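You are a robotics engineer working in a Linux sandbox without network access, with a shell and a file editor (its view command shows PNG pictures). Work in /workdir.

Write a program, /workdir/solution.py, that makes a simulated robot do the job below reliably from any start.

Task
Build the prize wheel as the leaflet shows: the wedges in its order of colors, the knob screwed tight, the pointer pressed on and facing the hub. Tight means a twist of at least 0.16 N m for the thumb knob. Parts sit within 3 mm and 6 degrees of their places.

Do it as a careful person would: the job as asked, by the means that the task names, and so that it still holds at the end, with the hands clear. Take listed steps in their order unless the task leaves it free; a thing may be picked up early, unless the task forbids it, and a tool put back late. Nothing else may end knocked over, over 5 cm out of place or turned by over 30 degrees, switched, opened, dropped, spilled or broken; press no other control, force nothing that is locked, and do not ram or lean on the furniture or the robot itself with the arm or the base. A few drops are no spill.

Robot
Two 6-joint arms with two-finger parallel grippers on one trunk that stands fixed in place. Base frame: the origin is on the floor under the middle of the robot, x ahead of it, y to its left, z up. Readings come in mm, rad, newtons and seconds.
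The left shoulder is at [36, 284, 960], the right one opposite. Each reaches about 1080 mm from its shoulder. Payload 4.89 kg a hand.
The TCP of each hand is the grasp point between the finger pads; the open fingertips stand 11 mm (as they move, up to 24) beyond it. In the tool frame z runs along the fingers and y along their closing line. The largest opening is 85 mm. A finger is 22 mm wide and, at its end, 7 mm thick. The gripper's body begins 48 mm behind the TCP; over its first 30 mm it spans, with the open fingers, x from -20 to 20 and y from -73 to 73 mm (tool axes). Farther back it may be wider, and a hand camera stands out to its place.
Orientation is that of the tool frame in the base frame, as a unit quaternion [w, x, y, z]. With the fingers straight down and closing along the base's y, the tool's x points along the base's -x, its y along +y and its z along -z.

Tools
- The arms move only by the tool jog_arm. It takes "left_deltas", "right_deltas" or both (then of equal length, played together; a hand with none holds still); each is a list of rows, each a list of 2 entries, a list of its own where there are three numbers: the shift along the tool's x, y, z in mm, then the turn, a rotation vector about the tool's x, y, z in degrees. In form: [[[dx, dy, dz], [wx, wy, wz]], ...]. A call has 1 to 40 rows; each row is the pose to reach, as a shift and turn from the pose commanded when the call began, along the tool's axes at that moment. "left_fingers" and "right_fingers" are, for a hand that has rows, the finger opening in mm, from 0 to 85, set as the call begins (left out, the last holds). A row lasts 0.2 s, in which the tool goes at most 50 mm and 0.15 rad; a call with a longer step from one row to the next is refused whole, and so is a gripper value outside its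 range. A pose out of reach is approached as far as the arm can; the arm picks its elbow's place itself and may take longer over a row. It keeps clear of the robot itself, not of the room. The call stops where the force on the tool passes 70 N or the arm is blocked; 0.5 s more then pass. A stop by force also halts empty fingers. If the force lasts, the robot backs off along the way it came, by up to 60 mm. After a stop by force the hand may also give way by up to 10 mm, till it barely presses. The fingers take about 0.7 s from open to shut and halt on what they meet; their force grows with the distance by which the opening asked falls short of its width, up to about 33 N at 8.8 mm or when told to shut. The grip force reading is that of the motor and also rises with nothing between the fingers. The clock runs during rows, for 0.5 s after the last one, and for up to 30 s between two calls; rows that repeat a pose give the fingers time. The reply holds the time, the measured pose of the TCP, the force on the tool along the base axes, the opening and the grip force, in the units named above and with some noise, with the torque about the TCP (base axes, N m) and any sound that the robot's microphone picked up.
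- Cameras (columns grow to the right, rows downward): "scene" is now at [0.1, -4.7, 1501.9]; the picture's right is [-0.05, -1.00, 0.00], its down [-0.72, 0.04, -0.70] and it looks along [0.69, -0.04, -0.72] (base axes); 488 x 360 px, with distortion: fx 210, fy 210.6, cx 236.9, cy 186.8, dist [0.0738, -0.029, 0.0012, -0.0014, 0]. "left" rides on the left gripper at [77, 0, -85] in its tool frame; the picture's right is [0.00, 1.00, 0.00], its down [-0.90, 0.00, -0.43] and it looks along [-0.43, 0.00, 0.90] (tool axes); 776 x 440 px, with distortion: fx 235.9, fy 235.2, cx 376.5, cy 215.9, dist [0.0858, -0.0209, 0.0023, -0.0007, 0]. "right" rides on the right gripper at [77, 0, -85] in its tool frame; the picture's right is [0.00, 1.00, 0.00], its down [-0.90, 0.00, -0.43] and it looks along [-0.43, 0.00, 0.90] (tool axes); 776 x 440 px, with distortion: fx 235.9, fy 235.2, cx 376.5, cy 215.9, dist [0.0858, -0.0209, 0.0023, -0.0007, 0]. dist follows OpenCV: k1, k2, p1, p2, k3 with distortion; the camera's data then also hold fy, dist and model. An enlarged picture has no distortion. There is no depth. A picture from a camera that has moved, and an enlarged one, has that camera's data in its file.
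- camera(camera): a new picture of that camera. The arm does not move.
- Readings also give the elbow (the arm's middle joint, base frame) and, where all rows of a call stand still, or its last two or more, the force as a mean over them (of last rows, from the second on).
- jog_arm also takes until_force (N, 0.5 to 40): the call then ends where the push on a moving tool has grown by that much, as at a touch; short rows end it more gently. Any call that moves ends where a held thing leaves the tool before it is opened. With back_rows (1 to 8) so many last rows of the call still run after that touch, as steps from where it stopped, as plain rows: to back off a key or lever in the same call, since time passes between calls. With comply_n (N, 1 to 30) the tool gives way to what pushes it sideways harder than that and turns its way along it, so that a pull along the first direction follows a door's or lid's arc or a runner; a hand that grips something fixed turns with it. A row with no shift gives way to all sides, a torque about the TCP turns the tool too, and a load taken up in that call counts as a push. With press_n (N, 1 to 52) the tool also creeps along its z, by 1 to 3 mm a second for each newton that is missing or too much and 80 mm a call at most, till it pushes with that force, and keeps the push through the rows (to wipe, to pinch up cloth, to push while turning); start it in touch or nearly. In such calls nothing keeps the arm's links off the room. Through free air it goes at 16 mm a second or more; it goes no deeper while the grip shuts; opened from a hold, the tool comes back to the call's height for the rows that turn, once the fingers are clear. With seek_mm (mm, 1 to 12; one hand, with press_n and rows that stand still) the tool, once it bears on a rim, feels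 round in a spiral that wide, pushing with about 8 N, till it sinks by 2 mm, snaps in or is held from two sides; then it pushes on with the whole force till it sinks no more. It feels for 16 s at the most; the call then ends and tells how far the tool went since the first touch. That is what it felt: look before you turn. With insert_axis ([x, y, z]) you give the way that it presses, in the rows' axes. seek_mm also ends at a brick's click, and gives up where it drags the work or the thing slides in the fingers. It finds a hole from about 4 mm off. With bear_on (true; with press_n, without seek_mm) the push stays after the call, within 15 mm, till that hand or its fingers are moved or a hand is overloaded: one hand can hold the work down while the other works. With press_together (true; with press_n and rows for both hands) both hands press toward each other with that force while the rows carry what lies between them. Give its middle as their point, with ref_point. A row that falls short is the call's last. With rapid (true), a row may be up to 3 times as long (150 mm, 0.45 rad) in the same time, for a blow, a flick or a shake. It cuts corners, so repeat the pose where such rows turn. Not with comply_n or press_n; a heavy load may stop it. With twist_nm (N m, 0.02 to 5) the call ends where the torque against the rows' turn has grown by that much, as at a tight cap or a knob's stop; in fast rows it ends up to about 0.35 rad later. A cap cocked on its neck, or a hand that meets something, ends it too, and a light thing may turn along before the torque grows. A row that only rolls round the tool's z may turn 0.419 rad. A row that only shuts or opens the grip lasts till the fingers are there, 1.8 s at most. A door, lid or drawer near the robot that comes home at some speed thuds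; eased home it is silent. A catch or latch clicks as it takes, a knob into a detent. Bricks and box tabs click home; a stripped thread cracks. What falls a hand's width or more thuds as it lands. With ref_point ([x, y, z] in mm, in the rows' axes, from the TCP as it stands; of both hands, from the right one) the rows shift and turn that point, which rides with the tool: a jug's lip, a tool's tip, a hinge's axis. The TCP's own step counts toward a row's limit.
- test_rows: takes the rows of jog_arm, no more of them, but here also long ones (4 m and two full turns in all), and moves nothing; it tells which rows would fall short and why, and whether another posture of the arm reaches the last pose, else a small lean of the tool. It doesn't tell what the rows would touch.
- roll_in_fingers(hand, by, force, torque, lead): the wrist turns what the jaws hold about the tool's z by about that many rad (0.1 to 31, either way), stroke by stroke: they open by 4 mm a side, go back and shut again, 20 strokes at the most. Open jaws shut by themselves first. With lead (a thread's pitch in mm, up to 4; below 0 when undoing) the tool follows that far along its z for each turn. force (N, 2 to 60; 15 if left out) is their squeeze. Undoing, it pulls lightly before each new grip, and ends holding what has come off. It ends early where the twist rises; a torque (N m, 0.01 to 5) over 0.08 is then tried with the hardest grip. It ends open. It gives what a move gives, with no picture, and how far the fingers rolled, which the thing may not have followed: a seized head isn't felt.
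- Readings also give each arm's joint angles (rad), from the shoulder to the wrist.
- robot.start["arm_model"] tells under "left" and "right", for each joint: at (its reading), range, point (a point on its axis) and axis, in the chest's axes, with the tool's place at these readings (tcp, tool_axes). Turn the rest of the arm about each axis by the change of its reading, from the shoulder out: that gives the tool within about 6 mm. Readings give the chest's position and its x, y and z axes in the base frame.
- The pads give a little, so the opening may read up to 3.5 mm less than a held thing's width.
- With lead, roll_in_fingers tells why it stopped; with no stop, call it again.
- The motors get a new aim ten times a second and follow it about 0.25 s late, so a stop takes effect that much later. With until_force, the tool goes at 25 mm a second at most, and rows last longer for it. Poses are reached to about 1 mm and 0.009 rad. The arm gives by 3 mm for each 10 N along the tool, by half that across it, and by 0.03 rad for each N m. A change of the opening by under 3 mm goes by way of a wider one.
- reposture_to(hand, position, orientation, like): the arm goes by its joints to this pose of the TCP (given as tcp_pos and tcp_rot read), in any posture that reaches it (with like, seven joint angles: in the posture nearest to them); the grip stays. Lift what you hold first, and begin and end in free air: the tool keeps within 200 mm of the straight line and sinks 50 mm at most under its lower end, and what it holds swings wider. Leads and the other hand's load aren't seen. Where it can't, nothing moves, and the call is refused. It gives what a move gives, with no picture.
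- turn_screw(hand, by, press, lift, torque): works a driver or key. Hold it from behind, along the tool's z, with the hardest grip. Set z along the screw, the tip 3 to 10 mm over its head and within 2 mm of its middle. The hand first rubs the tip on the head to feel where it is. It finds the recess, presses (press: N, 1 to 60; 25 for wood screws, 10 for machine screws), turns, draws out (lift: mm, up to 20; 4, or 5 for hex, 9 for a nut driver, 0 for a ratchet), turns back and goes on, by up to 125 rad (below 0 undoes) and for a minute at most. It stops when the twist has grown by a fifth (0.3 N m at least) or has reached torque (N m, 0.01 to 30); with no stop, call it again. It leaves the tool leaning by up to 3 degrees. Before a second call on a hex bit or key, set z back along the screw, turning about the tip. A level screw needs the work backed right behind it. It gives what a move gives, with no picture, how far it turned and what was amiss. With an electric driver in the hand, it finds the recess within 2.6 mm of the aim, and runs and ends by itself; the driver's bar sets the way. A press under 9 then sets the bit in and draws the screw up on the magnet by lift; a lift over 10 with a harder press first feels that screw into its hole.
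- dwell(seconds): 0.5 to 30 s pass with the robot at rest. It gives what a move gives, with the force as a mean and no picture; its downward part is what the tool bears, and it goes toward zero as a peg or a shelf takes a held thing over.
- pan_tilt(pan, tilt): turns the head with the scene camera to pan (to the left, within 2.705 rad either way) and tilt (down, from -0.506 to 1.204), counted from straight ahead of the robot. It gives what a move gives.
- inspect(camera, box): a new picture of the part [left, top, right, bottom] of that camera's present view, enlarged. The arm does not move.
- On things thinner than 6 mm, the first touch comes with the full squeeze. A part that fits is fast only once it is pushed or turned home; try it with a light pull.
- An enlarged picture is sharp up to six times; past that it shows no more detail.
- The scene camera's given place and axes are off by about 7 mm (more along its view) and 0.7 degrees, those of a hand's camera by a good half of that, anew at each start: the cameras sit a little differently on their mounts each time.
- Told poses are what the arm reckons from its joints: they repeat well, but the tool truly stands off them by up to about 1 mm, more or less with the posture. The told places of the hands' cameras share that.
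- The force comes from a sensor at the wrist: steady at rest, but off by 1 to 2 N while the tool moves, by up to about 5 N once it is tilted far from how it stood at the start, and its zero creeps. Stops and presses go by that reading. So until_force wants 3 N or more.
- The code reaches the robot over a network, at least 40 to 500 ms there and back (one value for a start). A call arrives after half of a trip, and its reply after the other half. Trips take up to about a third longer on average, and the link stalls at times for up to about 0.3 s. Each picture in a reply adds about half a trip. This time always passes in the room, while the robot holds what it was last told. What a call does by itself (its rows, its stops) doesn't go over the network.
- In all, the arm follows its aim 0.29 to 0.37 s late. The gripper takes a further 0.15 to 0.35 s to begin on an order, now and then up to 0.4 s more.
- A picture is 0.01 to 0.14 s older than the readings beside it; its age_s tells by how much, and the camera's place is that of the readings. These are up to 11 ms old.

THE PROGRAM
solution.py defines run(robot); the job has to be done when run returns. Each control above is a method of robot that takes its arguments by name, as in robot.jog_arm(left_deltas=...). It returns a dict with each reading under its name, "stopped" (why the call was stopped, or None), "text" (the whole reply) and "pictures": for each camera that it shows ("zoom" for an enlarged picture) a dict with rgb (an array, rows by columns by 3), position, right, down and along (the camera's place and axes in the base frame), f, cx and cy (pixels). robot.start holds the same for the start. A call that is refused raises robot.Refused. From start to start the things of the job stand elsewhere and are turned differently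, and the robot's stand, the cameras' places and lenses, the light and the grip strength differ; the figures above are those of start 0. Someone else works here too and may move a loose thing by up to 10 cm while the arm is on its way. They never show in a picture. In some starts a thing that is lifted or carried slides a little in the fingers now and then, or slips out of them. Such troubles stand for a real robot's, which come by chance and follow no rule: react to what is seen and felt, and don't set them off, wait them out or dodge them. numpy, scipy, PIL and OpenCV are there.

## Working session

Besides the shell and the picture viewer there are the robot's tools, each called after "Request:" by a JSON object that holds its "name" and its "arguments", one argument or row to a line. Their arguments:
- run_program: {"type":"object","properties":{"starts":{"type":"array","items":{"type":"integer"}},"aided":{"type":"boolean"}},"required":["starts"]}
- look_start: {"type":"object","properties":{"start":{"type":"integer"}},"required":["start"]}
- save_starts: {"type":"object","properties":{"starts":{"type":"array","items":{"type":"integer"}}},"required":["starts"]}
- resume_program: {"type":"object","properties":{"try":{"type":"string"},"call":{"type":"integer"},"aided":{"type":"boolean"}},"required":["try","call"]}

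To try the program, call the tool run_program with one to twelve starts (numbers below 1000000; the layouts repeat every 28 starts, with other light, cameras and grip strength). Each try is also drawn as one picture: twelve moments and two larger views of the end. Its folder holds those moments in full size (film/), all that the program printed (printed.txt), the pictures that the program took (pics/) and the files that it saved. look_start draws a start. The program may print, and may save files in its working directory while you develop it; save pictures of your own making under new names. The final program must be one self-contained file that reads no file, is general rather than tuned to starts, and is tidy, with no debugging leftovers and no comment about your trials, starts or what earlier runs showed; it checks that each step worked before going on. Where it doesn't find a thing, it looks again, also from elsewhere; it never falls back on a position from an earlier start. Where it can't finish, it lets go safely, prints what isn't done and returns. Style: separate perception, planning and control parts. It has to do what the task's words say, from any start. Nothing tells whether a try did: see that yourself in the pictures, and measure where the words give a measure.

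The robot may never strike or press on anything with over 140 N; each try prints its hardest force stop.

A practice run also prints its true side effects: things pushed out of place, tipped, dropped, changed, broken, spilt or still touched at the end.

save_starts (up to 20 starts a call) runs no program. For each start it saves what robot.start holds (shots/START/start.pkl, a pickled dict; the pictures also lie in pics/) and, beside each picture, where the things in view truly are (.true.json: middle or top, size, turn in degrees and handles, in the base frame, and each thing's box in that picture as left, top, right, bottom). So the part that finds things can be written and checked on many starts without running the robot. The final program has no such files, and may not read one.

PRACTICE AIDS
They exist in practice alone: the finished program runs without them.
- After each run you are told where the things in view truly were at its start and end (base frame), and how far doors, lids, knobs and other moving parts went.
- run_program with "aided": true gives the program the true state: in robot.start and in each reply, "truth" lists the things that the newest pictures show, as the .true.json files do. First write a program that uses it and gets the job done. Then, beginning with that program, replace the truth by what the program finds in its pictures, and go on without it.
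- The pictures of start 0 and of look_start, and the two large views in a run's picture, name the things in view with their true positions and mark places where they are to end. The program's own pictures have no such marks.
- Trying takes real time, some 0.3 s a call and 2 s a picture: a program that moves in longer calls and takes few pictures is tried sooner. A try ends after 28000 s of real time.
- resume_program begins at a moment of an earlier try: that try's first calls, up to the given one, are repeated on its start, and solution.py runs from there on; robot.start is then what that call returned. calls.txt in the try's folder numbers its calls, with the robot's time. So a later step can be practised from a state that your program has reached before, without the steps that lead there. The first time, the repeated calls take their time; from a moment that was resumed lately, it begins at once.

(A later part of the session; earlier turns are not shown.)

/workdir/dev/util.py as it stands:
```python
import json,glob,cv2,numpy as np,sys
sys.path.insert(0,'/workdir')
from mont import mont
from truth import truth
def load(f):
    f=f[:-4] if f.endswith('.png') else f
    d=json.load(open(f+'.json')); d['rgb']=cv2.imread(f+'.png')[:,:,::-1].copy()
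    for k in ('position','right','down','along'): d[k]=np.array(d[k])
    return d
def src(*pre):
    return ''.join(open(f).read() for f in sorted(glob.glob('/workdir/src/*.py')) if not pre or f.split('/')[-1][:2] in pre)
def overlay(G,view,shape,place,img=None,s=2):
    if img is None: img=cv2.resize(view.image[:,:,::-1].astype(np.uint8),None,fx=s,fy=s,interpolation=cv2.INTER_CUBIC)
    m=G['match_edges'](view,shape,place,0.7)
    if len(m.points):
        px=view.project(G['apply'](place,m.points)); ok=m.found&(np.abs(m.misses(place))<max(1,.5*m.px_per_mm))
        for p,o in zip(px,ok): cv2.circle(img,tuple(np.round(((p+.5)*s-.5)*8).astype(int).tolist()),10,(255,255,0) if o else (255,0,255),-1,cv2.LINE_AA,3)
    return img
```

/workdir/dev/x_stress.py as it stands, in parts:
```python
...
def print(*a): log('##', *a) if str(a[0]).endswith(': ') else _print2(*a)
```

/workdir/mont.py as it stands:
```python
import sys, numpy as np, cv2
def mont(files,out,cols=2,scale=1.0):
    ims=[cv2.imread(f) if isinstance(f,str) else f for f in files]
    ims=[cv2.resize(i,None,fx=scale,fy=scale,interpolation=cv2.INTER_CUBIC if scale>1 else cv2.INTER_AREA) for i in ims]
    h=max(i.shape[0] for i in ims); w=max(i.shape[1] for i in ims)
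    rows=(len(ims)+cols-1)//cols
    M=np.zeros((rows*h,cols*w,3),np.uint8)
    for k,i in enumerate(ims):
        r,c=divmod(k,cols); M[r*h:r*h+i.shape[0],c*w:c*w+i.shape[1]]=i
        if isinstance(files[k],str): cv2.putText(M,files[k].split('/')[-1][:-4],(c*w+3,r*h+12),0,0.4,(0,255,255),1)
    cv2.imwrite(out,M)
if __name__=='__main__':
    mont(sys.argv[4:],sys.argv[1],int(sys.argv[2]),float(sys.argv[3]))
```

```bash
cd /workdir && ls runs/025_start2855 runs/025_start2855/film; cat runs/025_start2855/printed.txt; ls runs/025_start2855/pics | wc -l; wc -l runs/025_start2855/calls.txt
```

```text
runs/025_start2855:
calls.txt
film
film.png
pics
printed.txt
solution.py

runs/025_start2855/film:
00_0s.png
01_35s.png
02_58s.png
03_108s.png
04_128s.png
05_157s.png
06_186s.png
07_225s.png
08_288s.png
09_376s.png
10_457s.png
11_527s.png
Leaflet, clockwise: yellow wedge, blue wedge, white wedge, red wedge, orange wedge, black wedge, green wedge, purple wedge
Fitted: collar
Fitted: disc
Fitted: yellow wedge
Trouble with the blue wedge: the fingers don't hold it
Trouble with the blue wedge: no grasp gets it to its seat
Trouble with the blue wedge: no grasp gets it to its seat
Trouble with the blue wedge: no grasp gets it to its seat
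Trouble with the blue wedge: no grasp gets it to its seat
Trouble with the blue wedge: no grasp gets it to its seat
Trouble with the blue wedge: no grasp gets it to its seat
Trouble with the blue wedge: no grasp gets it to its seat
Giving up: 8 attempts with the blue wedge failed
Not fitted: blue wedge, white wedge, red wedge, orange wedge, black wedge, green wedge, purple wedge, hub cover, knob, pointer
200
193 runs/025_start2855/calls.txt
```

```bash
cd /workdir && cat src/80_build.py
```

```text
ATTEMPTS = 8
TIGHT_TWIST, FULL_TWIST = 0.2, 0.38     # N m; safely over the 0.16 that counts as tight
PRESS_FORCE = 15.0


class Builder:
    """Carries out the leaflet's steps."""

    def __init__(self, robot):
        self.troubles = (Setback, robot.Refused)
        self.bench = Bench()
        self.scout = Scout(robot, self.bench)

    def build(self):
        bench = self.bench
        try:
            self.persist("kit", self.scout.take_stock)
            self.fit_up_to(bench.wedges[-1])
            self.persist("wheel", self.review_wedges)
            self.fit_up_to(bench.pointer)
        except self.troubles as trouble:
            print(f"Giving up: {trouble}")
        self.withdraw()
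        missing = ", ".join(part.name for part in bench.loose)
        print(f"Not fitted: {missing}" if missing else "The prize wheel is complete.")

    def fit_up_to(self, last):
        parts = self.bench.parts
        for part in parts[:parts.index(last) + 1]:
            if not part.fitted:
                self.persist(part.name, functools.partial(self.install, part),
                             functools.partial(self.regroup, part))
                print(f"Fitted: {part.name}")

    def persist(self, subject, step, recover=None):
        for attempt in range(ATTEMPTS):
            try:
                if attempt and recover:
                    recover()
                return step()
            except self.troubles as trouble:
                print(f"Trouble with the {subject}: {trouble}")
        raise Setback(f"{ATTEMPTS} attempts with the {subject} failed")

    def regroup(self, part):
        """Empties the hands and finds out where everything is now."""
        part.letdowns.append(self.scout.working.aim)
        for arm in self.scout.arms.values():
            self.empty(arm)
        last = part.place
        self.scout.survey()
        self.scout.look_over()
        hints = [part.place] * (part.place is not last) + [last, self.bench.seat(part)]
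        self.scout.scour(part, hints)

    def review_wedges(self):
        """Looks the wedges over before the cover locks them in. A doubtful one counts as loose."""
        arm = self.scout.look_over()
        for wedge in self.bench.wedges:
            with contextlib.suppress(Setback):
                self.scout.sight(arm, wedge)
                if self.is_on(wedge) or norm(self.offset(wedge)) < 3:
                    wedge.place = self.bench.seat(wedge)
                    continue
            print(f"The {wedge.name} needs a closer look")
            wedge.place, wedge.fitted = None, False

    def withdraw(self):
        for arm in self.scout.arms.values():
            try:
                self.empty(arm)
                arm.travel(rest_pose(arm.side), WIDE_OPEN)
            except self.troubles as trouble:
                print(f"The {arm.side} hand could not withdraw: {trouble}")

    def empty(self, arm):
        part = arm.load
        if part and not self.is_on(part):
            move = Move(arm.side, inv(arm.hold), arm.width)
            landing = plan_landing(self.bench, part, move, stopovers(self.bench, part, 20))
            self.set_down(arm, cheapest([landing], "there is no room to set it down").goal)
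        elif part or arm.reading("grasp_force") > 2:
            arm.release()

    def install(self, part):
        if part.place is None:
            self.scout.scour(part, [self.bench.seat(part)])
        if not self.is_on(part):
            arm, goal = self.fetch(part)
            self.insert(arm, part, goal)
            self.leave_on(arm, part)
        if part.kind is KNOB:
            self.screw(part)
        if part.kind is POINTER:
            self.press_home(part)
        self.accept(part)

    def accept(self, part):
        if not self.is_on(part):
            raise Setback("it doesn't sit right")
        part.place, part.fitted = self.bench.seat(part) @ turn(z=self.offset(part)[5]), True

    def offset(self, part):
        """The part's shift and turn from its seat."""
        return step_of(inv(part.kind.twin(self.bench.seat(part), part.place)) @ part.place)

    def is_on(self, part):
        """Whether the part sits in its place, or has only to be screwed or pressed home."""
        offset = self.offset(part)
        aside, height, tilt, yaw = norm(offset[:2]), offset[2], norm(offset[3:5]), abs(offset[5])
        if part.kind is WEDGE:
            return aside < 2.5 and -4 < height < 1.5 and tilt < 1.8 and yaw < 3
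        threaded = aside < 6    # so near, the axle or the post runs through it and centres it
        aligned = tilt < 3 and (yaw < 5 or part.kind is KNOB)
        return threaded and aligned and -3 < height < part.kind.drive + 2

    def approach(self, part, plan):
        """Brings an open hand round the part, looking first. Gives the arm and the planned move."""
        hover = hover_for(part.kind)
        for _ in range(3):
            move, expected = plan(self.bench, part), part.place
            arm = self.scout.take_arm(move.side)
            arm.travel(raised(expected @ move.grasp, hover), opening_for(move.width))
            self.scout.sight(arm, part)
            if mismatch(expected, part.place) < 5:
                arm.move(raised(part.place @ move.grasp, hover - 18))
                if arm.lower(part.place @ move.grasp) > 2:
                    raise Setback("the fingers met something")
                return arm, move
        raise Setback("it doesn't stay put")

    def fetch(self, part):
        """Picks the part up in a grasp that serves at its seat. Gives the arm and the goal."""
        for _ in range(5):
            arm, move = self.approach(part, plan_move)
            arm.seize(part, move.width)
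            if not arm.probe(raised(arm.aim, 12)):
                arm.release()
                raise Setback("it doesn't lift freely")
            if apart(move.goal, self.bench.seat(part)) < 1:
                return arm, move.goal
            self.set_down(arm, move.goal)
        raise Setback("no grasp gets it to its seat")

    def set_down(self, arm, goal):
        arm.travel(raised(goal @ inv(arm.hold), 15))
        arm.lower(goal @ inv(arm.hold), stride=3, beyond=8)
        self.let_go(arm, arm.load, back=40)

    def let_go(self, arm, part, back=0):
        """Opens, draws the fingers back, rises and looks where the part has stayed."""
        arm.release()
        if back:
            arm.move(arm.aim @ shift(z=-back))
        arm.move(raised(arm.aim, hover_for(part.kind) - back / 2))
        self.scout.sight(arm, part, 15 + back / 2)

    def leave_on(self, arm, part):
        """Lets go of a part on its seat, and checks by eye that it is on."""
        self.let_go(arm, part)
        if part.kind is not DISC:
            self.scout.sight_work(arm, part)
        if not self.is_on(part):
            raise Setback("it doesn't sit right")

    def insert(self, arm, part, goal):
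        """Lines the held part up over its seat by eye, and slides it down by feel."""
        for attempt in range(3):
            home = self.line_up(arm, part, goal)
            arm.move(raised(home, part.kind.entry + 6))
            seeks = attempt // 2 if part.kind is WEDGE else 2   # a seek turns the wheel along
            if self.slide_down(arm, home[2, 3] + part.kind.drive, seeks):
                return
        raise Setback("it doesn't go down to its seat")

    def line_up(self, arm, part, goal):
        """Goes high over the seat and only then low, looking each time. Gives the pose to reach."""
        def home():
            return part.kind.twin(self.bench.seat(part), goal) @ inv(arm.hold)

        for _ in range(7):
            expected = home()
            over_seat = mismatch(arm.aim, raised(expected, (arm.aim - expected)[2, 3])) < 8
            if over_seat:
                arm.move(raised(expected, part.kind.entry + 9))
            else:
                arm.travel(raised(expected, max(part.kind.entry + 18, 38)))
            self.scout.sight_load(arm)
            if part.kind is not DISC:   # which hides the stand
                self.scout.sight_work(arm, part)
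            if over_seat and mismatch(expected, home()) < 3:
                return home()
        raise Setback("it can't be lined up")

    def slide_down(self, arm, z, seeks):
        """Lowers the tool to a height, feeling round where it catches. Tells whether it did."""
        slack = 0.8 + arm.load.kind.entry / 9   # a part well down the axle drops the rest
        for caught in range(seeks + 1):
            if caught:
                arm.feel_round()
            if arm.lower(raised(arm.aim, z - arm.aim[2, 3]), stride=3, beyond=2.5) < slack:
                return True
        return False

    def press_home(self, pointer):
        """Presses the pointer on. If it isn't heard to snap, a light pull tries it."""
        arm, _ = self.approach(pointer, plan_move)
        arm.settle()
        idle = arm.reading("wrist_force")
        arm.seize(pointer, POINTER.width)
        arm.lower(arm.aim, stride=1, beyond=14, force=PRESS_FORCE)
        if not self.bench.pointer_fast:
            self.bench.pointer_fast = arm.tug(idle)
            arm.lower(arm.aim, stride=1, beyond=20, force=PRESS_FORCE)
        self.leave_on(arm, pointer)
        if not self.bench.pointer_fast:
            raise Setback("it hasn't snapped on")

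    def screw(self, knob):
        for _ in range(8):
            self.run_down(knob)
            if self.tighten(knob):
                if self.offset(knob)[2] > 2.5:
                    raise Setback("it binds before it is down")
                return
        raise Setback("it doesn't get tight")

    def run_down(self, knob):
        """Turns the knob in long strokes with a light grip, till it resists or should be down."""
        arm, stroke = self.approach(knob, plan_stroke)
        angle = SECTOR * (round(-yaw_of(inv(knob.place) @ stroke.goal) / SECTOR) % 8)
        stride = 23 if tilt_of(stroke.grasp) > 178 else 12
        axle, start = pose(knob.place[:3, 3]), arm.aim
        while True:
            arm.seize(knob, KNOB.width, gap=KNOB.width - 4)
            turning = helix(start, axle, angle, stride)
            if not arm.follow(turning, rapid=True, twist_nm=0.1) or self.offset(knob)[2] < -1.5:
                break
            arm.release()
            back = [raised(tool, -THREAD_PITCH * angle / 360) for tool in [*turning[-2::-1], start]]
            arm.follow(back, rapid=True)
            start = back[-1]
        self.let_go(arm, knob)

    def tighten(self, knob):
        """Turns on in small steps with the hardest grip. Tells whether the knob got tight."""
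        arm, _ = self.approach(knob, plan_stroke)
        axle, twists = knob.place[:3, 3], []
        arm.settle()
        idle = arm.twist_about(axle)
        arm.seize(knob, KNOB.width)
        for tool in helix(arm.aim, pose(axle), SECTOR, 2.5):
            arm.jog([tool] * 4)
            twists.append(arm.twist_about(axle) - idle)
            if twists[-1] > FULL_TWIST:
                break
        self.leave_on(arm, knob)
        print(f"The knob took a twist of {max(twists):.2f} N m")
        return twists[-1] > FULL_TWIST or np.percentile(twists, 75) > TIGHT_TWIST


def run(robot):
    Builder(robot).build()
```

```bash
cd /workdir && cat src/70_arm.py; cat src/20_kit.py
```

```text
# ======================================================================
# Control
# ======================================================================

TOUCH_FORCE, PULL_FORCE = 5.0, 1.5
PATCHES = np.array([[830, 460], [830, 0], [830, -460]])    # together all that the arms reach
PATCH_SIZE = (700, 580)
# The views that calibrate a hand's camera: step to the side, distance, swivel and lean.
VANTAGES = ((0, 150, 0, 0), (0, 70, -90, 0), (70, 60, 0, -15),
            (0, 70, 90, 0), (-70, 60, 0, 0), (0, 90, 0, 25))


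class Eye:
    """A camera, with what has been learnt of its mount and its colours."""

    def __init__(self, robot, name, carrier=np.eye(4)):
        picture = robot.start["pictures"][name]
        self.robot, self.name, self.lens = robot, name, Lens(picture)
        self.bracket = inv(carrier) @ told_pose(picture)
        self.mount, self.balance = np.eye(4), np.ones(3)

    def look(self, points, carrier=np.eye(4)):
        """An enlarged view that takes in the points."""
        pixels = self.lens.project(apply(inv(carrier @ self.bracket @ self.mount), points))
        low = np.clip(pixels.min(0), 0, self.lens.size * 5 // 6)
        high = np.clip(pixels.max(0), low + 20, self.lens.size)
        reply = self.robot.inspect(camera=self.name, box=[int(edge) for edge in (*low, *high)])
        return View(reply["pictures"]["zoom"], self.mount, self.balance)


class Arm:
    """One arm with its gripper and its camera."""

    def __init__(self, robot, side, bench):
        self.robot, self.side, self.bench = robot, side, bench
        self.reply = robot.start
        self.aim = self.pose    # the commanded pose, from which rows count
        self.order = None       # the commanded opening
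        self.load = None        # the part in the fingers
        self.hold = None        # its pose in the tool frame
        self.width = 0.0        # its width between the pads
        self.eye = Eye(robot, side, self.pose)

    def reading(self, name):
        return np.array(self.reply[f"{self.side}_{name}"], float)

    @property
    def pose(self):
        rotation = Rotation.from_quat(np.roll(self.reading("tcp_rot"), -1))
        return pose(self.reading("tcp_pos"), rotation.as_matrix())

    @property
    def gap(self):
        return float(self.reading("finger_gap"))

    def look(self, points):
        return self.eye.look(points, self.pose).behind(hand_solids(self.gap, self.pose))

    def jog(self, tools, gap=None, **options):
        """One call, with a row for each pose."""
        rows = [step_of(inv(self.aim) @ tool).reshape(2, 3).tolist() for tool in tools]
        if gap not in (None, self.order):
            self.order = options[f"{self.side}_fingers"] = float(gap)
        self.reply = self.robot.jog_arm(**{f"{self.side}_deltas": rows}, **options)
        error = step_of(inv(tools[-1]) @ self.pose)
        arrived = not self.reply["stopped"] and norm(error) < 2
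        self.aim = tools[-1] @ motion(error * (0.25 if arrived else 1))
        self.listen()
        if self.load:
            self.load.place = self.pose @ self.hold
            if abs(self.gap - self.width + 1) > 4:
                self.load = None
                raise Setback("the fingers don't hold it")

    def listen(self):
        """The pointer snaps as it takes on its post, and pops as it comes loose."""
        heard = self.reply.get("heard") or ""
        if "snap" in heard or "pop" in heard:
            self.bench.pointer_fast = "pop" not in heard

    def follow(self, tools, gap=None, **options):
        """Runs through the poses. Tells whether nothing stopped it."""
        while tools:
            turns = [angle_between(self.aim, tool) for tool in tools[:40]]
            count = next((k + 1 for k, angle in enumerate(turns) if angle > 150), len(turns))
            self.jog(tools[:count], gap, **options)
            if self.reply["stopped"]:
                return False
            tools = tools[count:]
        return True

    def probe(self, end, stride=STRIDE, force=2 * TOUCH_FORCE):
        """Goes straight to the end, unless it touches something. Tells whether it got there."""
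        return self.follow(glide(self.side, self.aim, end, stride) + [end], until_force=force)

    def move(self, end):
        if not self.probe(end):
            raise Setback(f"the {self.side} hand met something")

    def lower(self, end, stride=5.0, beyond=0.0, force=TOUCH_FORCE):
        """Sinks to the end, or that much beyond, unless it touches. Gives the height left."""
        self.follow(glide(self.side, self.aim, raised(end, -beyond), stride), until_force=force)
        return self.pose[2, 3] - end[2, 3]

    def travel(self, end, gap=None):
        """Goes to the end by a clear route."""
        balls = np.vstack([hand_balls(self.gap), hand_balls(gap or self.gap)])
        if self.load:
            balls = np.vstack([balls, load_balls(self.load.kind, self.hold)])
        route = plan_route(self.bench, self.side, self.aim, end, balls, self.load)
        if self.follow(route, gap) and mismatch(end, self.pose) > 2:
            self.move(end)
        if mismatch(end, self.pose) > 5:
            raise Setback(f"the {self.side} arm fell short ({self.reply['stopped']})")

    def face(self, point, distance, swivel=0, lean=0):
        """Takes the open hand to where its camera sees the point."""
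        self.travel(plan_lookout(self.bench, self.side, point, distance, swivel, lean), WIDE_OPEN)

    def seize(self, part, width, gap=0):
        self.load, self.hold, self.width = part, inv(self.pose) @ part.place, width
        self.grip(gap)

    def twist_about(self, point):
        """The torque on the hand about the vertical through a point, in N m."""
        lever = (self.pose[:3, 3] - point) / 1000
        return (self.reading("wrist_torque") + np.cross(lever, self.reading("wrist_force")))[2]

    def settle(self):
        """Stands still for a moment, which steadies the force readings."""
        self.jog([self.aim] * 4)

    def tug(self, idle):
        """Rises in tiny steps. Tells whether the held part stands a light pull."""
        for _ in range(12):
            self.jog([raised(self.aim, 0.4)] * 3)
            if (idle - self.reading("wrist_force"))[2] > PULL_FORCE:
                return True
        return False

    def grip(self, gap):
        self.jog([self.aim], gap)

    def release(self):
        self.load = None
        self.grip(opening_for(max(self.width, self.gap)))

    def feel_round(self):
        down = self.aim[:3, :3].T @ -UP
        self.jog([self.aim] * 8, press_n=8, seek_mm=3, insert_axis=down.tolist())
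        self.aim = self.pose


class Scout:
    """Keeps the bench up to date by looking."""

    def __init__(self, robot, bench):
        self.bench, self.scene = bench, Eye(robot, "scene")
        self.arms = {side: Arm(robot, side, bench) for side in SIDES}
        self.working = None     # the arm that was taken last

    def park(self, but=None):
        for side, arm in self.arms.items():
            if side != but and apart(arm.pose, rest_pose(side)) > 10:
                arm.travel(rest_pose(side))

    def take_arm(self, side):
        """One arm works at a time."""
        self.park(but=side)
        self.working = self.arms[side]
        return self.working

    def nearest_arm(self, point):
        return self.take_arm("left" if point[1] > 0 else "right")

    def take_stock(self):
        """Finds the kit, reads the leaflet and calibrates the three cameras."""
        bench = self.bench
        self.park()
        self.scene.balance = colour_balance(*self.patch(PATCHES[1]), 250)
        self.place_table()
        if not any(part.kind is WEDGE for part in self.survey()):
            raise Setback("the kit doesn't show")
        if bench.stand.place is None:
            self.scour(bench.stand)
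        self.place_leaflet()
        self.calibrate_scene([self.calibrate_hand(side) for side in SIDES])
        self.place_table()
        self.place_leaflet()
        self.learn_order()
        for part in bench.parts:
            if part.place is None:
                self.scour(part)
        bench.stand.fitted = True

    def patch(self, centre):
        return self.scene.look(at_height(rectangle(*PATCH_SIZE) + centre, TABLE_Z)), centre

    def survey(self, known=()):
        """Looks over the table from the head. Parts that don't show keep their last places."""
        bench, found = self.bench, {}
        self.park()
        patches = [self.patch(centre) for centre in PATCHES]
        for group in ([bench.stand], [bench.disc], bench.parts):
            screens = solids_of([*found, *(thing for thing in bench.all_but() if thing.fitted)])
            found |= find_parts(bench, [(view.behind(screens), centre) for view, centre in patches],
                                [part for part in group if not (part.fitted or part in found)])
            for part in found.keys() - known:
                part.place = found[part].standing_at(TABLE_Z, part.kind)
        return found

    def place_table(self):
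        view = self.scene.look(at_height(rectangle(*TABLE_SIZE + 300) + PATCHES[1], TABLE_Z))
        self.bench.table = find_table(view, PATCHES[1])
        if self.bench.table is None:
            raise Setback("the table doesn't show")

    def place_leaflet(self):
        behind = list(itertools.product((100, 450), (-330, 330), (0, 270)))
        view = self.scene.look(self.bench.stand.place[:3, 3] + behind)
        self.bench.leaflet.place = find_leaflet(view, self.bench.stand.place)
        if self.bench.leaflet.place is None:
            raise Setback("the leaflet doesn't show")

    def learn_order(self):
        """Reads the wedges' pockets. The leaflet's steps fill them clockwise from its top left."""
        bench, place = self.bench, self.bench.leaflet.place
        page = apply(place, LEAFLET.shape.points)
        pockets = read_leaflet(self.scene.look(page), place, bench.wedges)
        if not pockets:
            arm = self.nearest_arm(place[:3, 3])
            arm.face(place[:3, 3], 240, lean=45)
            pockets = read_leaflet(arm.look(page), place, bench.wedges)
        if not pockets:
            raise Setback("the leaflet can't be read")
        bench.pockets = pockets
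        bench.wedges.sort(key=lambda wedge: (3 * SECTOR - pockets[wedge]) % 360)
        print("Leaflet, clockwise:", ", ".join(wedge.name for wedge in bench.wedges))

    def calibrate_hand(self, side):
        """Looks at a near part with clear edges from several sides. Gives that part."""
        bench, arm = self.bench, self.take_arm(side)
        models = [part for part in bench.all_but()
                  if part.kind is DISC or part.kind is WEDGE and max(part.colour) > 100]
        model = min(models, key=lambda part: norm(part.place[:3, 3] - base_of(side))
                    + 150 * len(part.letdowns))
        model.letdowns.append(arm.aim)
        sightings = []
        for aside, *vantage in VANTAGES:
            centre = model.place[:3, 3]
            arm.face(centre + [0, aside, 20], *vantage)
            if not sightings:
                around = arm.look(widened(model.corners, 60))
                arm.eye.balance = colour_balance(around, centre[:2], model.kind.radius + 10)
                self.sight(arm, model, 130)
            sightings.append((model, self.sight(arm, model, 25)))
            mount, places, misfit = calibrate(sightings)
            if misfit > 2.5:
                raise Setback(f"the {side} camera's views disagree")
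            arm.eye.mount, model.place = mount, places[model]
        model.letdowns.pop()
        return model

    def calibrate_scene(self, models):
        """Fits the head's camera to the parts that the hands' cameras have measured."""
        found = self.survey(known=models)
        if not all(model in found for model in models):
            raise Setback("a part has gone out of sight")
        mount, places, misfit = calibrate(list(found.items()), known=models)
        if misfit > 3:
            raise Setback("the cameras disagree")
        self.scene.mount = mount
        for part, place in places.items():
            part.place = place

    def sight(self, arm, part, reach=15, lost=False, leeway=0.0):
        """Finds a part anew near its last place, with a hand's camera."""
        screens = solids_of(thing for thing in self.bench.assembly if thing is not part)
        view = arm.look(widened(part.corners, reach)).behind(screens)
        sighting = recognise(view, self.bench, part, reach, lost, leeway)
        if sighting is None:
            raise Setback(f"the {part.name} is not where it was")
        part.place = sighting.place
        return sighting

    def scour(self, part, hints=()):
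        """Searches with the hands' cameras, around the hinted places and then all over."""
        guesses = [shift(ahead) @ hint for ahead in (0, 60) for hint in hints if hint is not None]
        guesses += [upright(*spot, TABLE_Z) for spot in self.bench.grid(190, 80)]
        swivel = (-50, 0, 50)[len(part.letdowns) % 3]
        for guess in guesses:
            arm = self.nearest_arm(guess[:3, 3])
            part.place = guess
            try:
                for distance, reach, leeway in ((190, 110, 0.2), (80, 35, 0)):
                    arm.face(part.centre, distance, swivel)
                    self.sight(arm, part, reach, lost=True, leeway=leeway)
                return
            except Setback:
                part.place = None
        raise Setback(f"the {part.name} is nowhere to be seen")

    def look_over(self):
        """Measures the stand and the wheel from above. Gives the arm that did."""
        bench = self.bench
        arm = self.nearest_arm(bench.stand.place[:3, 3])
        arm.face(bench.stand.place[:3, 3], 150)
        self.sight_work(arm, bench.collar, 100)
        if bench.wheel:
            self.sight_work(arm, bench.cover)
        return arm

    def sight_load(self, arm):
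        """Measures how the part now sits in the fingers."""
        part = arm.load
        view = arm.look(widened(part.corners, 6))
        sighting = measure_held(view, part.kind, arm.pose, arm.hold)
        if sighting.support < 0.55 or doubt(sighting, part) > 0:
            raise Setback("it has shifted too far in the fingers")
        part.place, arm.hold = sighting.place, inv(arm.pose) @ sighting.place

    def sight_work(self, arm, part, reach=6):
        """Measures the wheel, or the stand, that the part is to go on."""
        bench = self.bench
        on_wheel = part.kind in (WEDGE, COVER, KNOB)
        group = bench.wheel if on_wheel else [bench.stand]
        others = [thing for thing in bench.all_but(*group) if thing in (*bench.assembly, part)]
        view = arm.look(widened(group[0].corners, reach)).behind(solids_of(others))
        sighting = recognise_group(view, group, TABLE_Z + on_wheel * SEATS[DISC][2, 3])
        if sighting.support < 0.45:
            raise Setback("the stand or the wheel has moved")
        (bench.move_wheel if on_wheel else bench.move_stand)(sighting.place)


# ======================================================================
# The kit. A part's origin lies on its underside, below the place where it is gripped.
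# ======================================================================

TABLE_Z, TABLE_SIZE = 740.0, np.array([700.0, 1300.0])
BOARD_TOP, AXLE_SHOULDER, AXLE_TOP = 20.0, 64.5, 75.7
POST_X, POST_TOP = 124.0, 40.0
POCKET_FLOOR, RIB_TOP, PEG_CIRCLE = 6.0, 10.0, 83.0
SECTOR = 45.0
THREAD_PITCH = 1.25

# The middle of the leaflet's face, from the middle of its foot: x to the right, y up the page.
SHEET_SIZE = (420, 298)
SHEET = turn(z=-90) @ turn(x=60) @ shift(y=SHEET_SIZE[1] / 2)

TABLE_COLOUR = (170, 195, 175)
WEDGE_COLOURS = {
    "red": (205, 55, 50), "orange": (235, 125, 40), "yellow": (240, 205, 50),
    "green": (45, 150, 70), "blue": (40, 90, 190), "purple": (125, 60, 175),
    "white": (235, 235, 230), "black": (45, 45, 48),
}


@dataclass(eq=False)
class Pinch:
    """A way to grip a toppled part: the pads close on a frame's origin, along its y axis."""
    frame: np.ndarray
    width: float


@dataclass(eq=False)
class Kind:
    """What is known of one sort of part."""
    shape: Shape
    plan: Shape             # level edges by which it is searched for
    footprint: np.ndarray
    period: float           # the turn after which it looks the same; 0 if round
    faces: tuple = ()       # patches of points that show its colour
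    width: float = 0.0      # between the fingers
    tip_height: float = 0.0  # of the fingertips when it is gripped
    entry: float = 0.0      # its way from first touch to its seat
    drive: float = 0.0      # the last of that way, which takes screwing or pressing
    grips: tuple = tuple(range(-180, 180, 15))  # headings at which it can be gripped
    pinches: tuple = ()     # none for a part that is too flat to topple
    stances: tuple = ()     # attitudes other than upright in which it can be let go
    lettering: tuple = ()   # points on the word that is printed on its top

    @property
    def height(self):
        return self.shape.points[:, 2].max()

    @property
    def radius(self):
        return norm(self.footprint, axis=1).max()

    @property
    def corners(self):
        return np.vstack([at_height(self.footprint, z) for z in (0, self.height)])

    def middle(self):
        return (self.shape.points.min(0) + self.shape.points.max(0)) / 2

    def size(self):
        """The radius of a ball round its middle that holds it."""
        return norm(self.shape.points - self.middle, axis=1).max()

    def foot(self, place):
        """Its lowest point at a place."""
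        points = apply(place, self.shape.points)
        return points[points[:, 2].argmin()]

    def spread(self, *amounts):
        """How far a pose may be off along and about its axes; a round part's turn doesn't show."""
        return np.multiply(amounts, [1, 1, 1, 1, 1, self.period > 0])

    def lookalikes(self, place):
        """The poses in which the plan looks as it does at this place."""
        middle = self.plan.points.mean(0)
        return [place @ shift(*middle) @ turn(z=angle) @ shift(*-middle)
                for angle in np.arange(0, 360, min(self.period, 180))]

    def twin(self, place, like):
        """Of the poses that look the same as the place, the one turned most like the other."""
        angle = yaw_of(inv(place) @ like)
        return place @ turn(z=angle - wrap(angle, self.period or 1e-6))


def hole(radius, z, facing=1, weight=1.0):
    return loop(circle(radius, 24)[::-1], z, facing, weight=weight)


def make_stand():
    board = rectangle(250, 210) + [20, 0]
    axle = (loop(circle(3, 24), AXLE_TOP) + loop(circle(6, 24), AXLE_SHOULDER - 0.9)
            + solid(circle(4, 12), AXLE_SHOULDER, AXLE_TOP - 1)
            + solid(circle(6, 12), BOARD_TOP, AXLE_SHOULDER - 1))
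    post = rectangle(11.3, 11.3) + [POST_X, 0]
    shape = (prism(board, 0, BOARD_TOP, rounding=2.5, spacing=6) + axle
             + loop(post, POST_TOP, spacing=1.5) + solid(post, BOARD_TOP, POST_TOP))
    return Kind(shape, loop(board, BOARD_TOP - 1), board, 360)


def make_collar():
    rim = circle(25)
    shape = prism(rim, 0.8, 9.2) + hole(6.35, 9.2)
    return Kind(shape, loop(rim, 9.2) + hole(6.5, 9.2), circle(25, 16), 0,
                (at_height(circle(16), 10),), width=50, tip_height=1.5, entry=AXLE_TOP - BOARD_TOP)


def make_disc():
    rib = loop(rectangle(66, 2.9) + [58, 0], RIB_TOP, spacing=4)
    rib.edges = rib.edges[np.abs(rib.edges[:, 3]) > 0.5]
    plan = (loop(circle(100, 96), RIB_TOP, spacing=9)
            + loop(circle(95, 96)[::-1], RIB_TOP, spacing=9))
    for k in range(8):
        plan += rib.moved(turn(z=SECTOR * (k + 0.5)))
    hub = (loop(circle(20, 32), 27, rounding=0.01, spacing=4) + loop(circle(19, 32), 28, spacing=4)
           + hole(6.2, 28, weight=0.5) + solid(circle(20, 24), POCKET_FLOOR, 27))
    return Kind(plan + hub + solid(circle(100, 32), 0, RIB_TOP), plan, circle(100, 24), SECTOR,
                width=40, tip_height=13, entry=AXLE_TOP - BOARD_TOP - 10)


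def make_wedge():
    arc = 94.4 * direction(np.linspace(-21.2, 21.2, 9))
    plate = np.vstack([[[22.7, 7.1], [22.7, -7.1]], arc]) - [PEG_CIRCLE, 0]
    shape = prism(plate, 0, 8, spacing=2) + prism(circle(6, 16), 8, 26, rounding=1, foot=0.1)
    lettering = tuple(itertools.product(np.arange(44, 72, 0.5) - PEG_CIRCLE, (-2, 0, 2), [8]))
    blank = np.vstack([r * direction(np.array([-17, -13, 13, 17])) for r in range(56, 91, 5)])
    peg = np.vstack([at_height(circle(1.5, 6), z) for z in (12, 14, 16)])
    stances = tuple(turn(x=way * tilt) for tilt in (20, 40, 50, 60, 145) for way in (1, -1))
    return Kind(shape, loop(plate, 8), plate, 360, (at_height(blank - [PEG_CIRCLE, 0], 8), peg),
                width=12, tip_height=10, entry=RIB_TOP - POCKET_FLOOR, lettering=lettering,
                pinches=(Pinch(upright(-24.5, 0, 2, 90), 71.7),), stances=stances)


def make_cover():
    shape = prism(circle(29), 0, 16.3) + loop(circle(27.3), 18, weight=0.5) + hole(6.33, 18)
    return Kind(shape, loop(circle(28.5), 17.5) + hole(6.33, 17.5), circle(29, 16), 0,
                (at_height(circle(18), 18),), width=58, tip_height=4, entry=AXLE_TOP - 45)


def make_knob():
    angles = np.arange(64) * 360 / 64
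    lobes = direction(angles) * (15.95 + 0.8 * np.cos(np.radians(8 * angles)))[:, None]
    head = (loop(lobes, 25.3, 1, 1.0) + loop(lobes, 12.7, -1, 1.0, 0.6)
            + uprights(circle(16.75, 8), 12.7, 25.3, weight=0.6) + solid(circle(15, 16), 12.7, 25))
    neck = (loop(circle(10, 32), 0.4, -1, weight=0.6) + hole(4.7, 0.2, -1)
            + uprights(circle(10, 16), 0, 12.7, weight=0.6) + solid(circle(9.8, 16), 0.4, 12.7))
    grips = tuple(SECTOR * np.arange(-3.5, 4))
    pinches = (*(Pinch(upright(0, 0, 19, yaw), 32) for yaw in grips[:4]),
               Pinch(shift(z=12.7) @ turn(x=90), 25))
    return Kind(head + neck, loop(lobes, 22), circle(17, 16), SECTOR, (at_height(circle(8), 22),),
                width=32, tip_height=11, entry=AXLE_TOP - AXLE_SHOULDER, drive=7.5, grips=grips,
                pinches=pinches, stances=tuple(turn(x=90) @ turn(z=yaw) for yaw in grips))


def make_pointer():
    nose = np.array([[-12, 10.7], [-45.7, 0], [-12, -10.7]])
    outline = np.vstack([nose, [[12, -12], [12, 12]]])
    beak = prism(nose, 46.7, 51.7, foot=1.0)
    beak.edges = beak.edges[beak.edges[:, 0] < -12.5]
    shape = prism(rectangle(24, 24), 0, 52, rounding=1.5, foot=0.8) + beak
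    pinches = (*(Pinch(upright(0, 0, z, yaw), 24) for z in (10, 18, 30) for yaw in (0, 90)),
               Pinch(shift(z=26) @ turn(x=90), 52))
    return Kind(shape, loop(outline, 51.5), outline, 360, (at_height(circle(6), 45),),
                width=24, tip_height=30, entry=POST_TOP - BOARD_TOP, drive=2, grips=(0, 180),
                pinches=pinches, stances=(turn(x=90), turn(x=-90), turn(y=90)))


def make_leaflet():
    sheet = rectangle(*SHEET_SIZE)
    shape = (loop(sheet, 0, spacing=10) + solid(sheet, -60, 0)).moved(SHEET)
    return Kind(shape, shape, rectangle(170, SHEET_SIZE[0]) + [85, 0], 360)


LEAFLET = make_leaflet()
STAND, COLLAR, DISC, WEDGE = make_stand(), make_collar(), make_disc(), make_wedge()
COVER, KNOB, POINTER = make_cover(), make_knob(), make_pointer()

# Where the parts belong, in the stand's frame.
SEATS = {COLLAR: shift(z=BOARD_TOP), DISC: shift(z=BOARD_TOP + 10), COVER: shift(z=45),
         KNOB: shift(z=AXLE_SHOULDER), POINTER: shift(POST_X, 0, BOARD_TOP)}


@dataclass(eq=False)
class Part:
    name: str
    kind: Kind
    colour: tuple = None
    place: np.ndarray = None
    fitted: bool = False
    letdowns: list = field(default_factory=list)    # tool poses at which work on it went wrong

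    @property
    def corners(self):
        return apply(self.place, self.kind.corners)

    @property
    def centre(self):
        return apply(self.place, self.kind.middle)

    @property
    def solids(self):
        into_part = inv(self.place)
        return [planes @ into_part for planes in self.kind.shape.solids]


def solids_of(things):
    return [planes for thing in things for planes in thing.solids]


def shape_of(things, frame):
    return sum((thing.kind.shape.moved(inv(frame) @ thing.place) for thing in things), Shape())


class Bench:
    """What is known of the things on the table. A place of None is an unknown place."""

    def __init__(self):
        self.leaflet = Part("leaflet", LEAFLET)
        self.stand = Part("stand", STAND, (95, 65, 45))
        self.collar = Part("collar", COLLAR, (240, 238, 222))
        self.disc = Part("disc", DISC, (170, 178, 178))
        self.wedges = [Part(f"{name} wedge", WEDGE, paint) for name, paint in WEDGE_COLOURS.items()]
        self.cover = Part("hub cover", COVER, (185, 130, 20))
        self.knob = Part("knob", KNOB, (40, 40, 40))
        self.pointer = Part("pointer", POINTER, (225, 50, 40))
        self.pockets = {}   # the bearing of each wedge's pocket on the disc
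        self.table = None   # the middle of the table, which stands square to the robot
        self.pointer_fast = False

    @property
    def left_edge(self):
        """The y of the table's left edge, along which a wall runs."""
        return self.table[1] + TABLE_SIZE[1] / 2

    def inset(self, points):
        """How far points lie inside the table's edges."""
        return (TABLE_SIZE / 2 - np.abs(points[..., :2] - self.table)).min(-1)

    def grid(self, spacing, inset):
        """Points all over the table."""
        axes = (np.arange(inset - half, half - inset + 1, spacing) for half in TABLE_SIZE / 2)
        return self.table + list(itertools.product(*axes))

    @property
    def parts(self):
        """The parts in the order of the leaflet's steps."""
        return [self.collar, self.disc, *self.wedges, self.cover, self.knob, self.pointer]

    @property
    def loose(self):
        return [part for part in self.parts if not part.fitted]

    @property
    def assembly(self):
        return [self.stand] + [part for part in self.parts if part.fitted]

    @property
    def wheel(self):
        return [part for part in (self.disc, *self.wedges, self.cover) if part.fitted]

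    def all_but(self, *others):
        return [thing for thing in (self.leaflet, self.stand, *self.parts)
                if thing.place is not None and thing not in others]

    def clearance(self, part, place):
        """How far the part, at a place, would be above what is under it."""
        points = apply(place, part.kind.shape.points)
        ground, sky = np.full(len(points), TABLE_Z), 200 * UP
        for planes in solids_of(self.all_but(part)):
            enter, leave = passage(at_height(points[:, :2], TABLE_Z), sky, planes)
            ground = np.maximum(ground, TABLE_Z + sky[2] * leave * (enter < leave))
        return np.percentile(points[:, 2] - ground, 5)

    def seat(self, part):
        if part.kind is WEDGE:
            return self.disc.place @ turn(z=self.pockets[part]) @ shift(PEG_CIRCLE, 0, POCKET_FLOOR)
        return self.stand.place @ SEATS[part.kind]

    def in_pocket(self, part, place):
        return part.kind is WEDGE and self.disc.fitted and mismatch(place, self.seat(part)) < 7

    def levels(self, part):
        """The heights on which the part is likely to rest."""
        if part.kind in (STAND, KNOB):
            return [TABLE_Z]
        seat = SEATS[DISC][2, 3] + POCKET_FLOOR if part.kind is WEDGE else SEATS[part.kind][2, 3]
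        return [TABLE_Z, TABLE_Z + seat]

    def move_stand(self, place):
        change = place @ inv(self.stand.place)
        for thing in self.assembly:
            thing.place = change @ thing.place

    def move_wheel(self, place):
        self.move_stand(place @ turn(z=yaw_of(inv(place) @ self.stand.place)) @ inv(SEATS[DISC]))
        self.disc.place = place
        for wedge in self.wedges:
            if wedge.fitted:
                wedge.place = self.seat(wedge)
```

View /workdir/runs/025_start2855/film.png

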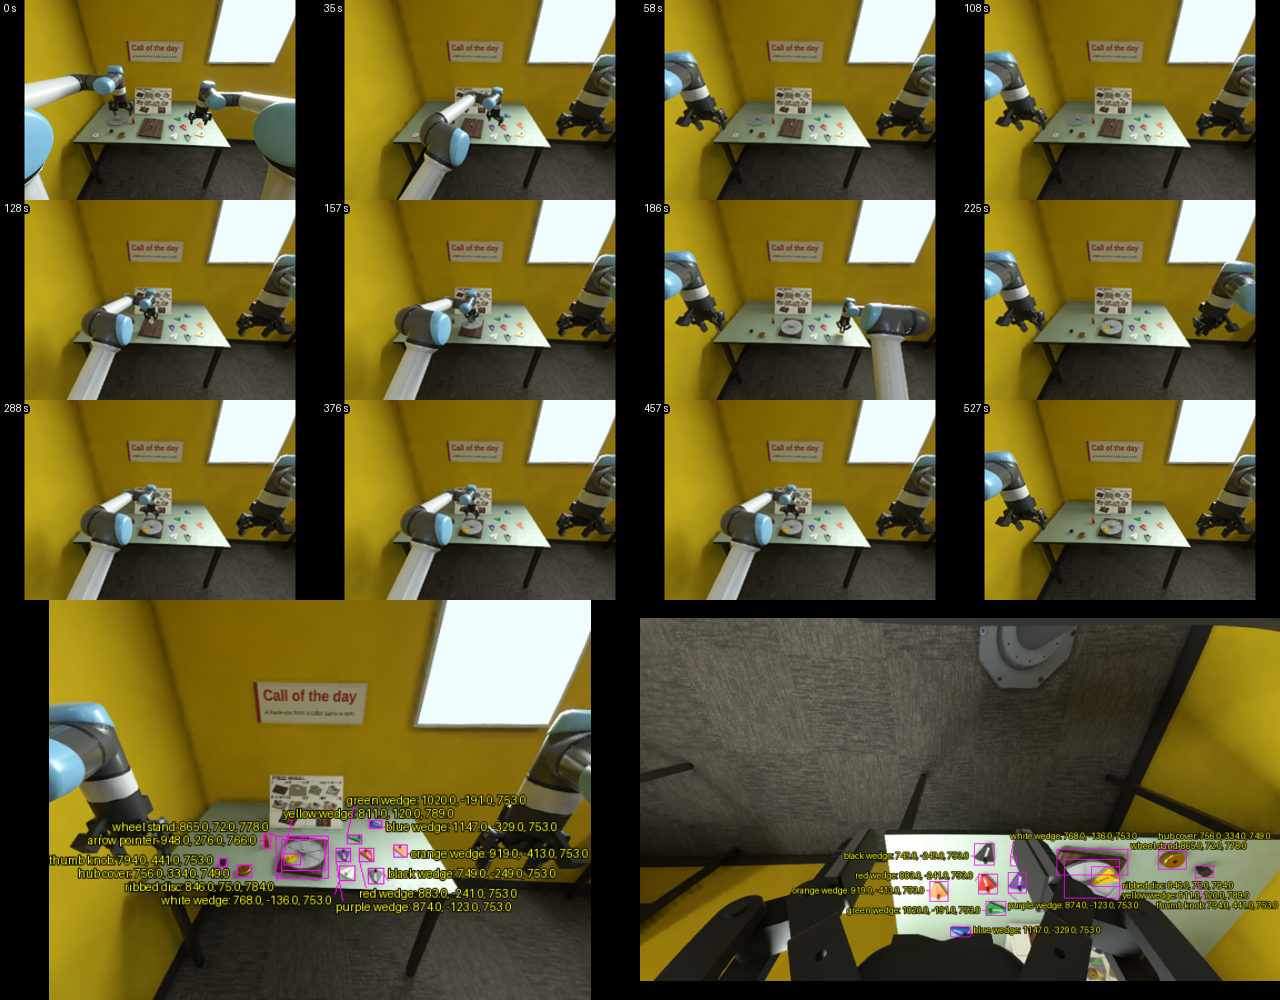

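```bash
cd /workdir && cut -c1-220 runs/025_start2855/calls.txt | sed -n 85,135p; ls runs/025_start2855/pics | grep png | sed -n 38,70p
```

```text
85 182.7 s jog_arm
86 184.1 s jog_arm
87 185.5 s jog_arm
88 193.0 s jog_arm
89 196.7 s jog_arm
90 196.7 s inspect
91 196.9 s inspect
92 198.9 s jog_arm
93 198.9 s inspect
94 199.1 s inspect
95 200.5 s jog_arm
96 202.7 s jog_arm
97 204.0 s jog_arm
98 206.6 s jog_arm
99 206.6 s inspect
100 206.8 s inspect
101 213.1 s jog_arm
102 213.1 s inspect
103 214.8 s jog_arm
104 216.7 s jog_arm
105 218.0 s jog_arm
106 219.3 s jog_arm
107 225.2 s jog_arm
108 226.6 s jog_arm
109 226.6 s inspect
110 226.7 s inspect
111 226.8 s inspect
112 246.0 s jog_arm
113 246.1 s inspect
114 246.7 s inspect
115 251.2 s jog_arm
116 255.9 s jog_arm
117 256.0 s inspect
118 258.3 s jog_arm
119 258.4 s inspect
120 266.3 s jog_arm
121 266.4 s inspect
122 266.5 s inspect
123 266.6 s inspect
124 288.0 s jog_arm
125 288.1 s inspect
126 288.8 s inspect
127 293.2 s jog_arm
128 297.9 s jog_arm
129 298.0 s inspect
130 308.0 s jog_arm
131 308.1 s inspect
132 315.9 s jog_arm
133 315.9 s inspect
134 316.0 s inspect
135 316.1 s inspect
077_zoom.png
078_zoom.png
081_zoom.png
088_zoom.png
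090_zoom.png
096_zoom.png
101_zoom.png
110_zoom.png
111_zoom.png
113_zoom.png
114_zoom.png
119_zoom.png
120_zoom.png
123_zoom.png
131_zoom.png
132_zoom.png
133_zoom.png
136_zoom.png
137_zoom.png
140_zoom.png
142_zoom.png
145_zoom.png
146_zoom.png
147_zoom.png
150_zoom.png
151_zoom.png
154_zoom.png
157_zoom.png
159_zoom.png
160_zoom.png
161_zoom.png
164_zoom.png
165_zoom.png
```

```bash
cd /workdir && python3 mont.py /tmp/m.png 3 0.6 runs/025_start2855/pics/{123,133,140,142}_zoom.png; cat runs/025_start2855/pics/123_zoom.json; echo; cat runs/025_start2855/pics/142_zoom.json; cat dev/p1.py; cat build.py; cat reach.py
```

```text
{"position": [1079.3, -288.4, 928.9], "right": [-0.2738, -0.9618, -0.001], "down": [-0.9319, 0.2656, -0.2473], "along": [0.2381, -0.0667, -0.9689], "f": 721.2, "cx": 304.2, "cy": 45.6, "age_s": 0.034}
{"position": [982.5, -339.4, 828.5], "right": [-0.0846, 0.9964, 0.0007], "down": [0.4165, 0.0347, 0.9084], "along": [0.9052, 0.0771, -0.418], "f": 869.5, "cx": 396.2, "cy": 268.5, "age_s": 0.032}from util import *
import time,pickle,os
exec(src('10','20','30','40','60'))
np.set_printoptions(precision=1,suppress=True,linewidth=160)
OFF={'stand':-20,'wedge':24.5,'pointer':17}
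def tplace(t): return upright(*t['centre'][:2],740,t['yaw'])@shift(OFF.get(t['name'].split()[1],0))
def tbench(s):
    T=truth(s); b=Bench()
    for p in [b.stand]+b.parts:
        p.place=tplace([t for n,t in T.items() if p.name in n][0])
    b.leaflet.place=pickle.load(open('/workdir/dev/leaf.pkl','rb'))[s]
    b.table=find_table(View(load(f'/workdir/shots/{s}/pics/000_scene')),[830,0])
    o='yellow blue white red orange black green purple'.split()
    b.wedges.sort(key=lambda w:o.index(w.name.split()[0])); b.pockets={w:135-45*k for k,w in enumerate(b.wedges)}
    return b
W=[0,0,0]
def play(b,p,at):
    txt=''
    for k in range(5):
        m=plan_move(b,p); seat=b.seat(p); final=apart(m.goal,seat)<1
        txt+=' %s%d'%(m.side[0].upper(),round(180-tilt_of(p.place@m.grasp)))
        if tilt_of(p.place)>10: txt+='>%d(t%d)'%(round(180-tilt_of(m.goal@m.grasp)),round(tilt_of(m.goal)))
        s1,s2=at[m.side],raised(p.place@m.grasp,12)
        r=plan_route(b,m.side,s1,raised(p.place@m.grasp,hover_for(p.kind)),hand_balls(opening_for(m.width)))
        balls=np.vstack([hand_balls(m.width),load_balls(p.kind,inv(m.grasp))])
        r2=plan_route(b,m.side,s2,raised(m.goal@m.grasp,max(p.kind.entry+18,38) if final else 15),balls,p)
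        for q in ([s1]+r,[s2]+r2):
            for a,c in zip(q,q[1:]): e=step_of(inv(a)@c); W[0]=max(W[0],norm(e[3:])); W[1]=max(W[1],norm(e[:3]))
        W[2]+=len(r)+len(r2); at.update({k:rest_pose(k) for k in SIDES}); at[m.side]=raised(r2[-1],30)
        if os.environ.get('V'): print(p.name,[int((t@inv(m.grasp))[2,3]-740) for t in r2])
        p.place=seat if final else m.goal
        if not final and tilt_of(p.place)<65: p.place=upright(*p.place[:2,3],740,yaw_of(p.place))
        if final: p.fitted=True; return txt
    return txt+' NOT DONE'
if __name__=='__main__':
  for s in map(int,sys.argv[1:]) if sys.argv[1:] else range(28):
    b=tbench(s); t0=time.time(); out=[]; at={k:rest_pose(k) for k in SIDES}; W[:]=0,0,0
    for p in b.parts:
        try: txt=play(b,p,at)
        except Setback as e: txt=' FAIL '+str(e); p.place=b.seat(p); p.fitted=True
        if txt!=(' R0' if p.kind is WEDGE else ' L0'): out.append(p.name[:3]+txt)
    print(s,'%.0fs'%(time.time()-t0),np.array(W),' | '.join(out))
"""python3 build.py [final | dev [state.pkl] [extra.py]]"""
import sys,glob,base64,zlib
s=''.join(open(f).read() for f in sorted(glob.glob('/workdir/src/*.py')))
if sys.argv[1]=='dev':
    s+=open('/workdir/dev/hook.py').read()
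    for a in sys.argv[2:]:
        s+='\nRESUME = %r\n'%base64.b64encode(zlib.compress(open(a,'rb').read())) if a.endswith('.pkl') else open(a).read()
open('/workdir/solution.py','w').write(s); compile(s,'solution.py','exec'); print(s.count('\n'),'lines')
from truth import *
import numpy as np
def need(p,z,side,lim=808):
    b=np.array([60,420*side]); r=np.sqrt(np.sum((np.array(p)-b)**2)-134**2)
    for t in range(0,70):
        a=np.radians(t)
        h=r-242*np.sin(a)-100*np.cos(a); v=z+242*np.cos(a)-100*np.sin(a)-960
        if np.hypot(h,v)<lim: return t
    return 99
for s in list(range(28))+[28,37,39,45,1017]:
    T=truth(s); st=T['wheel stand']; y=np.radians(st['yaw']); u=np.array([np.cos(y),np.sin(y)]); c=np.array(st['centre'][:2])
    ax=c-20*u; po=c+105*u
    w=[]
    for n,t in T.items():
        if 'wedge' in n:
            y=np.radians(t['yaw']); w.append(need(np.array(t['centre'][:2])+20*np.array([np.cos(y),np.sin(y)]),770,-1))
    print(s,c,st['yaw'],'axle L/R',need(ax,835,1),need(ax,835,-1),'post',need(po,830,1),need(po,830,-1),'wedges',sorted(w)[-4:],'others L',[need(T[n]['centre'][:2],770,1) for n in ('glide collar','ribbed disc','hub cover','thumb knob','arrow pointer')])
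```

View /tmp/m.png

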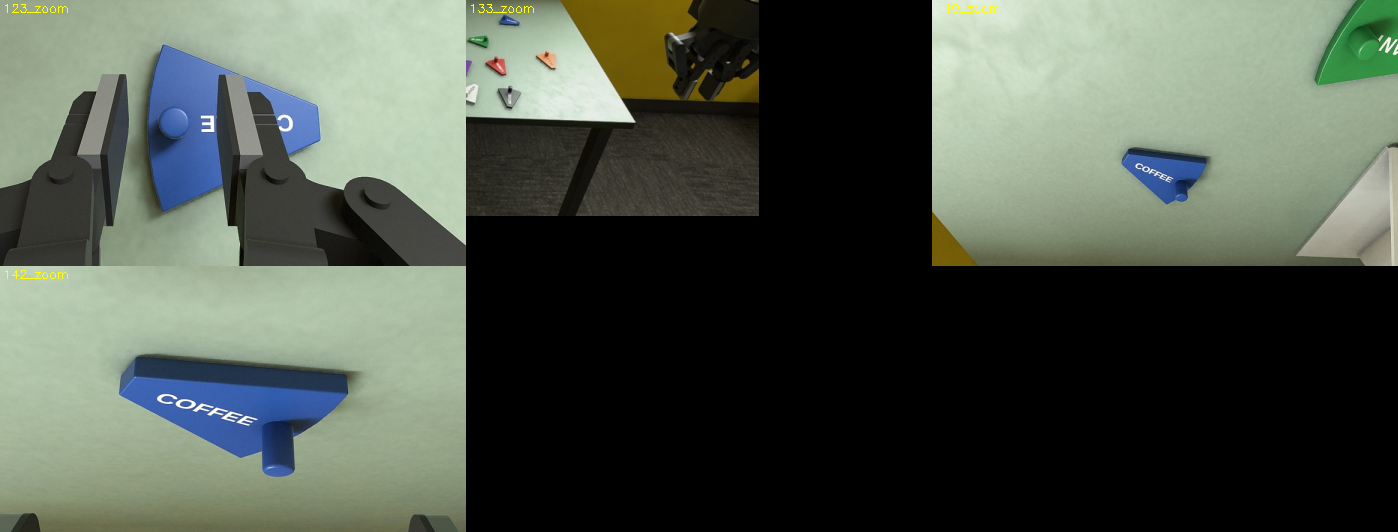

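```bash
cd /workdir && cmp solution.py dev/solution_025.py && cat > solution.py <<'EOF'
def run(robot):
    s = robot.start
    print({k: s[k] for k in s if k.startswith("right_") or k in ("time", "heard", "stopped")})
    robot.camera(camera="right")
EOF
```

```text
(no output)
```

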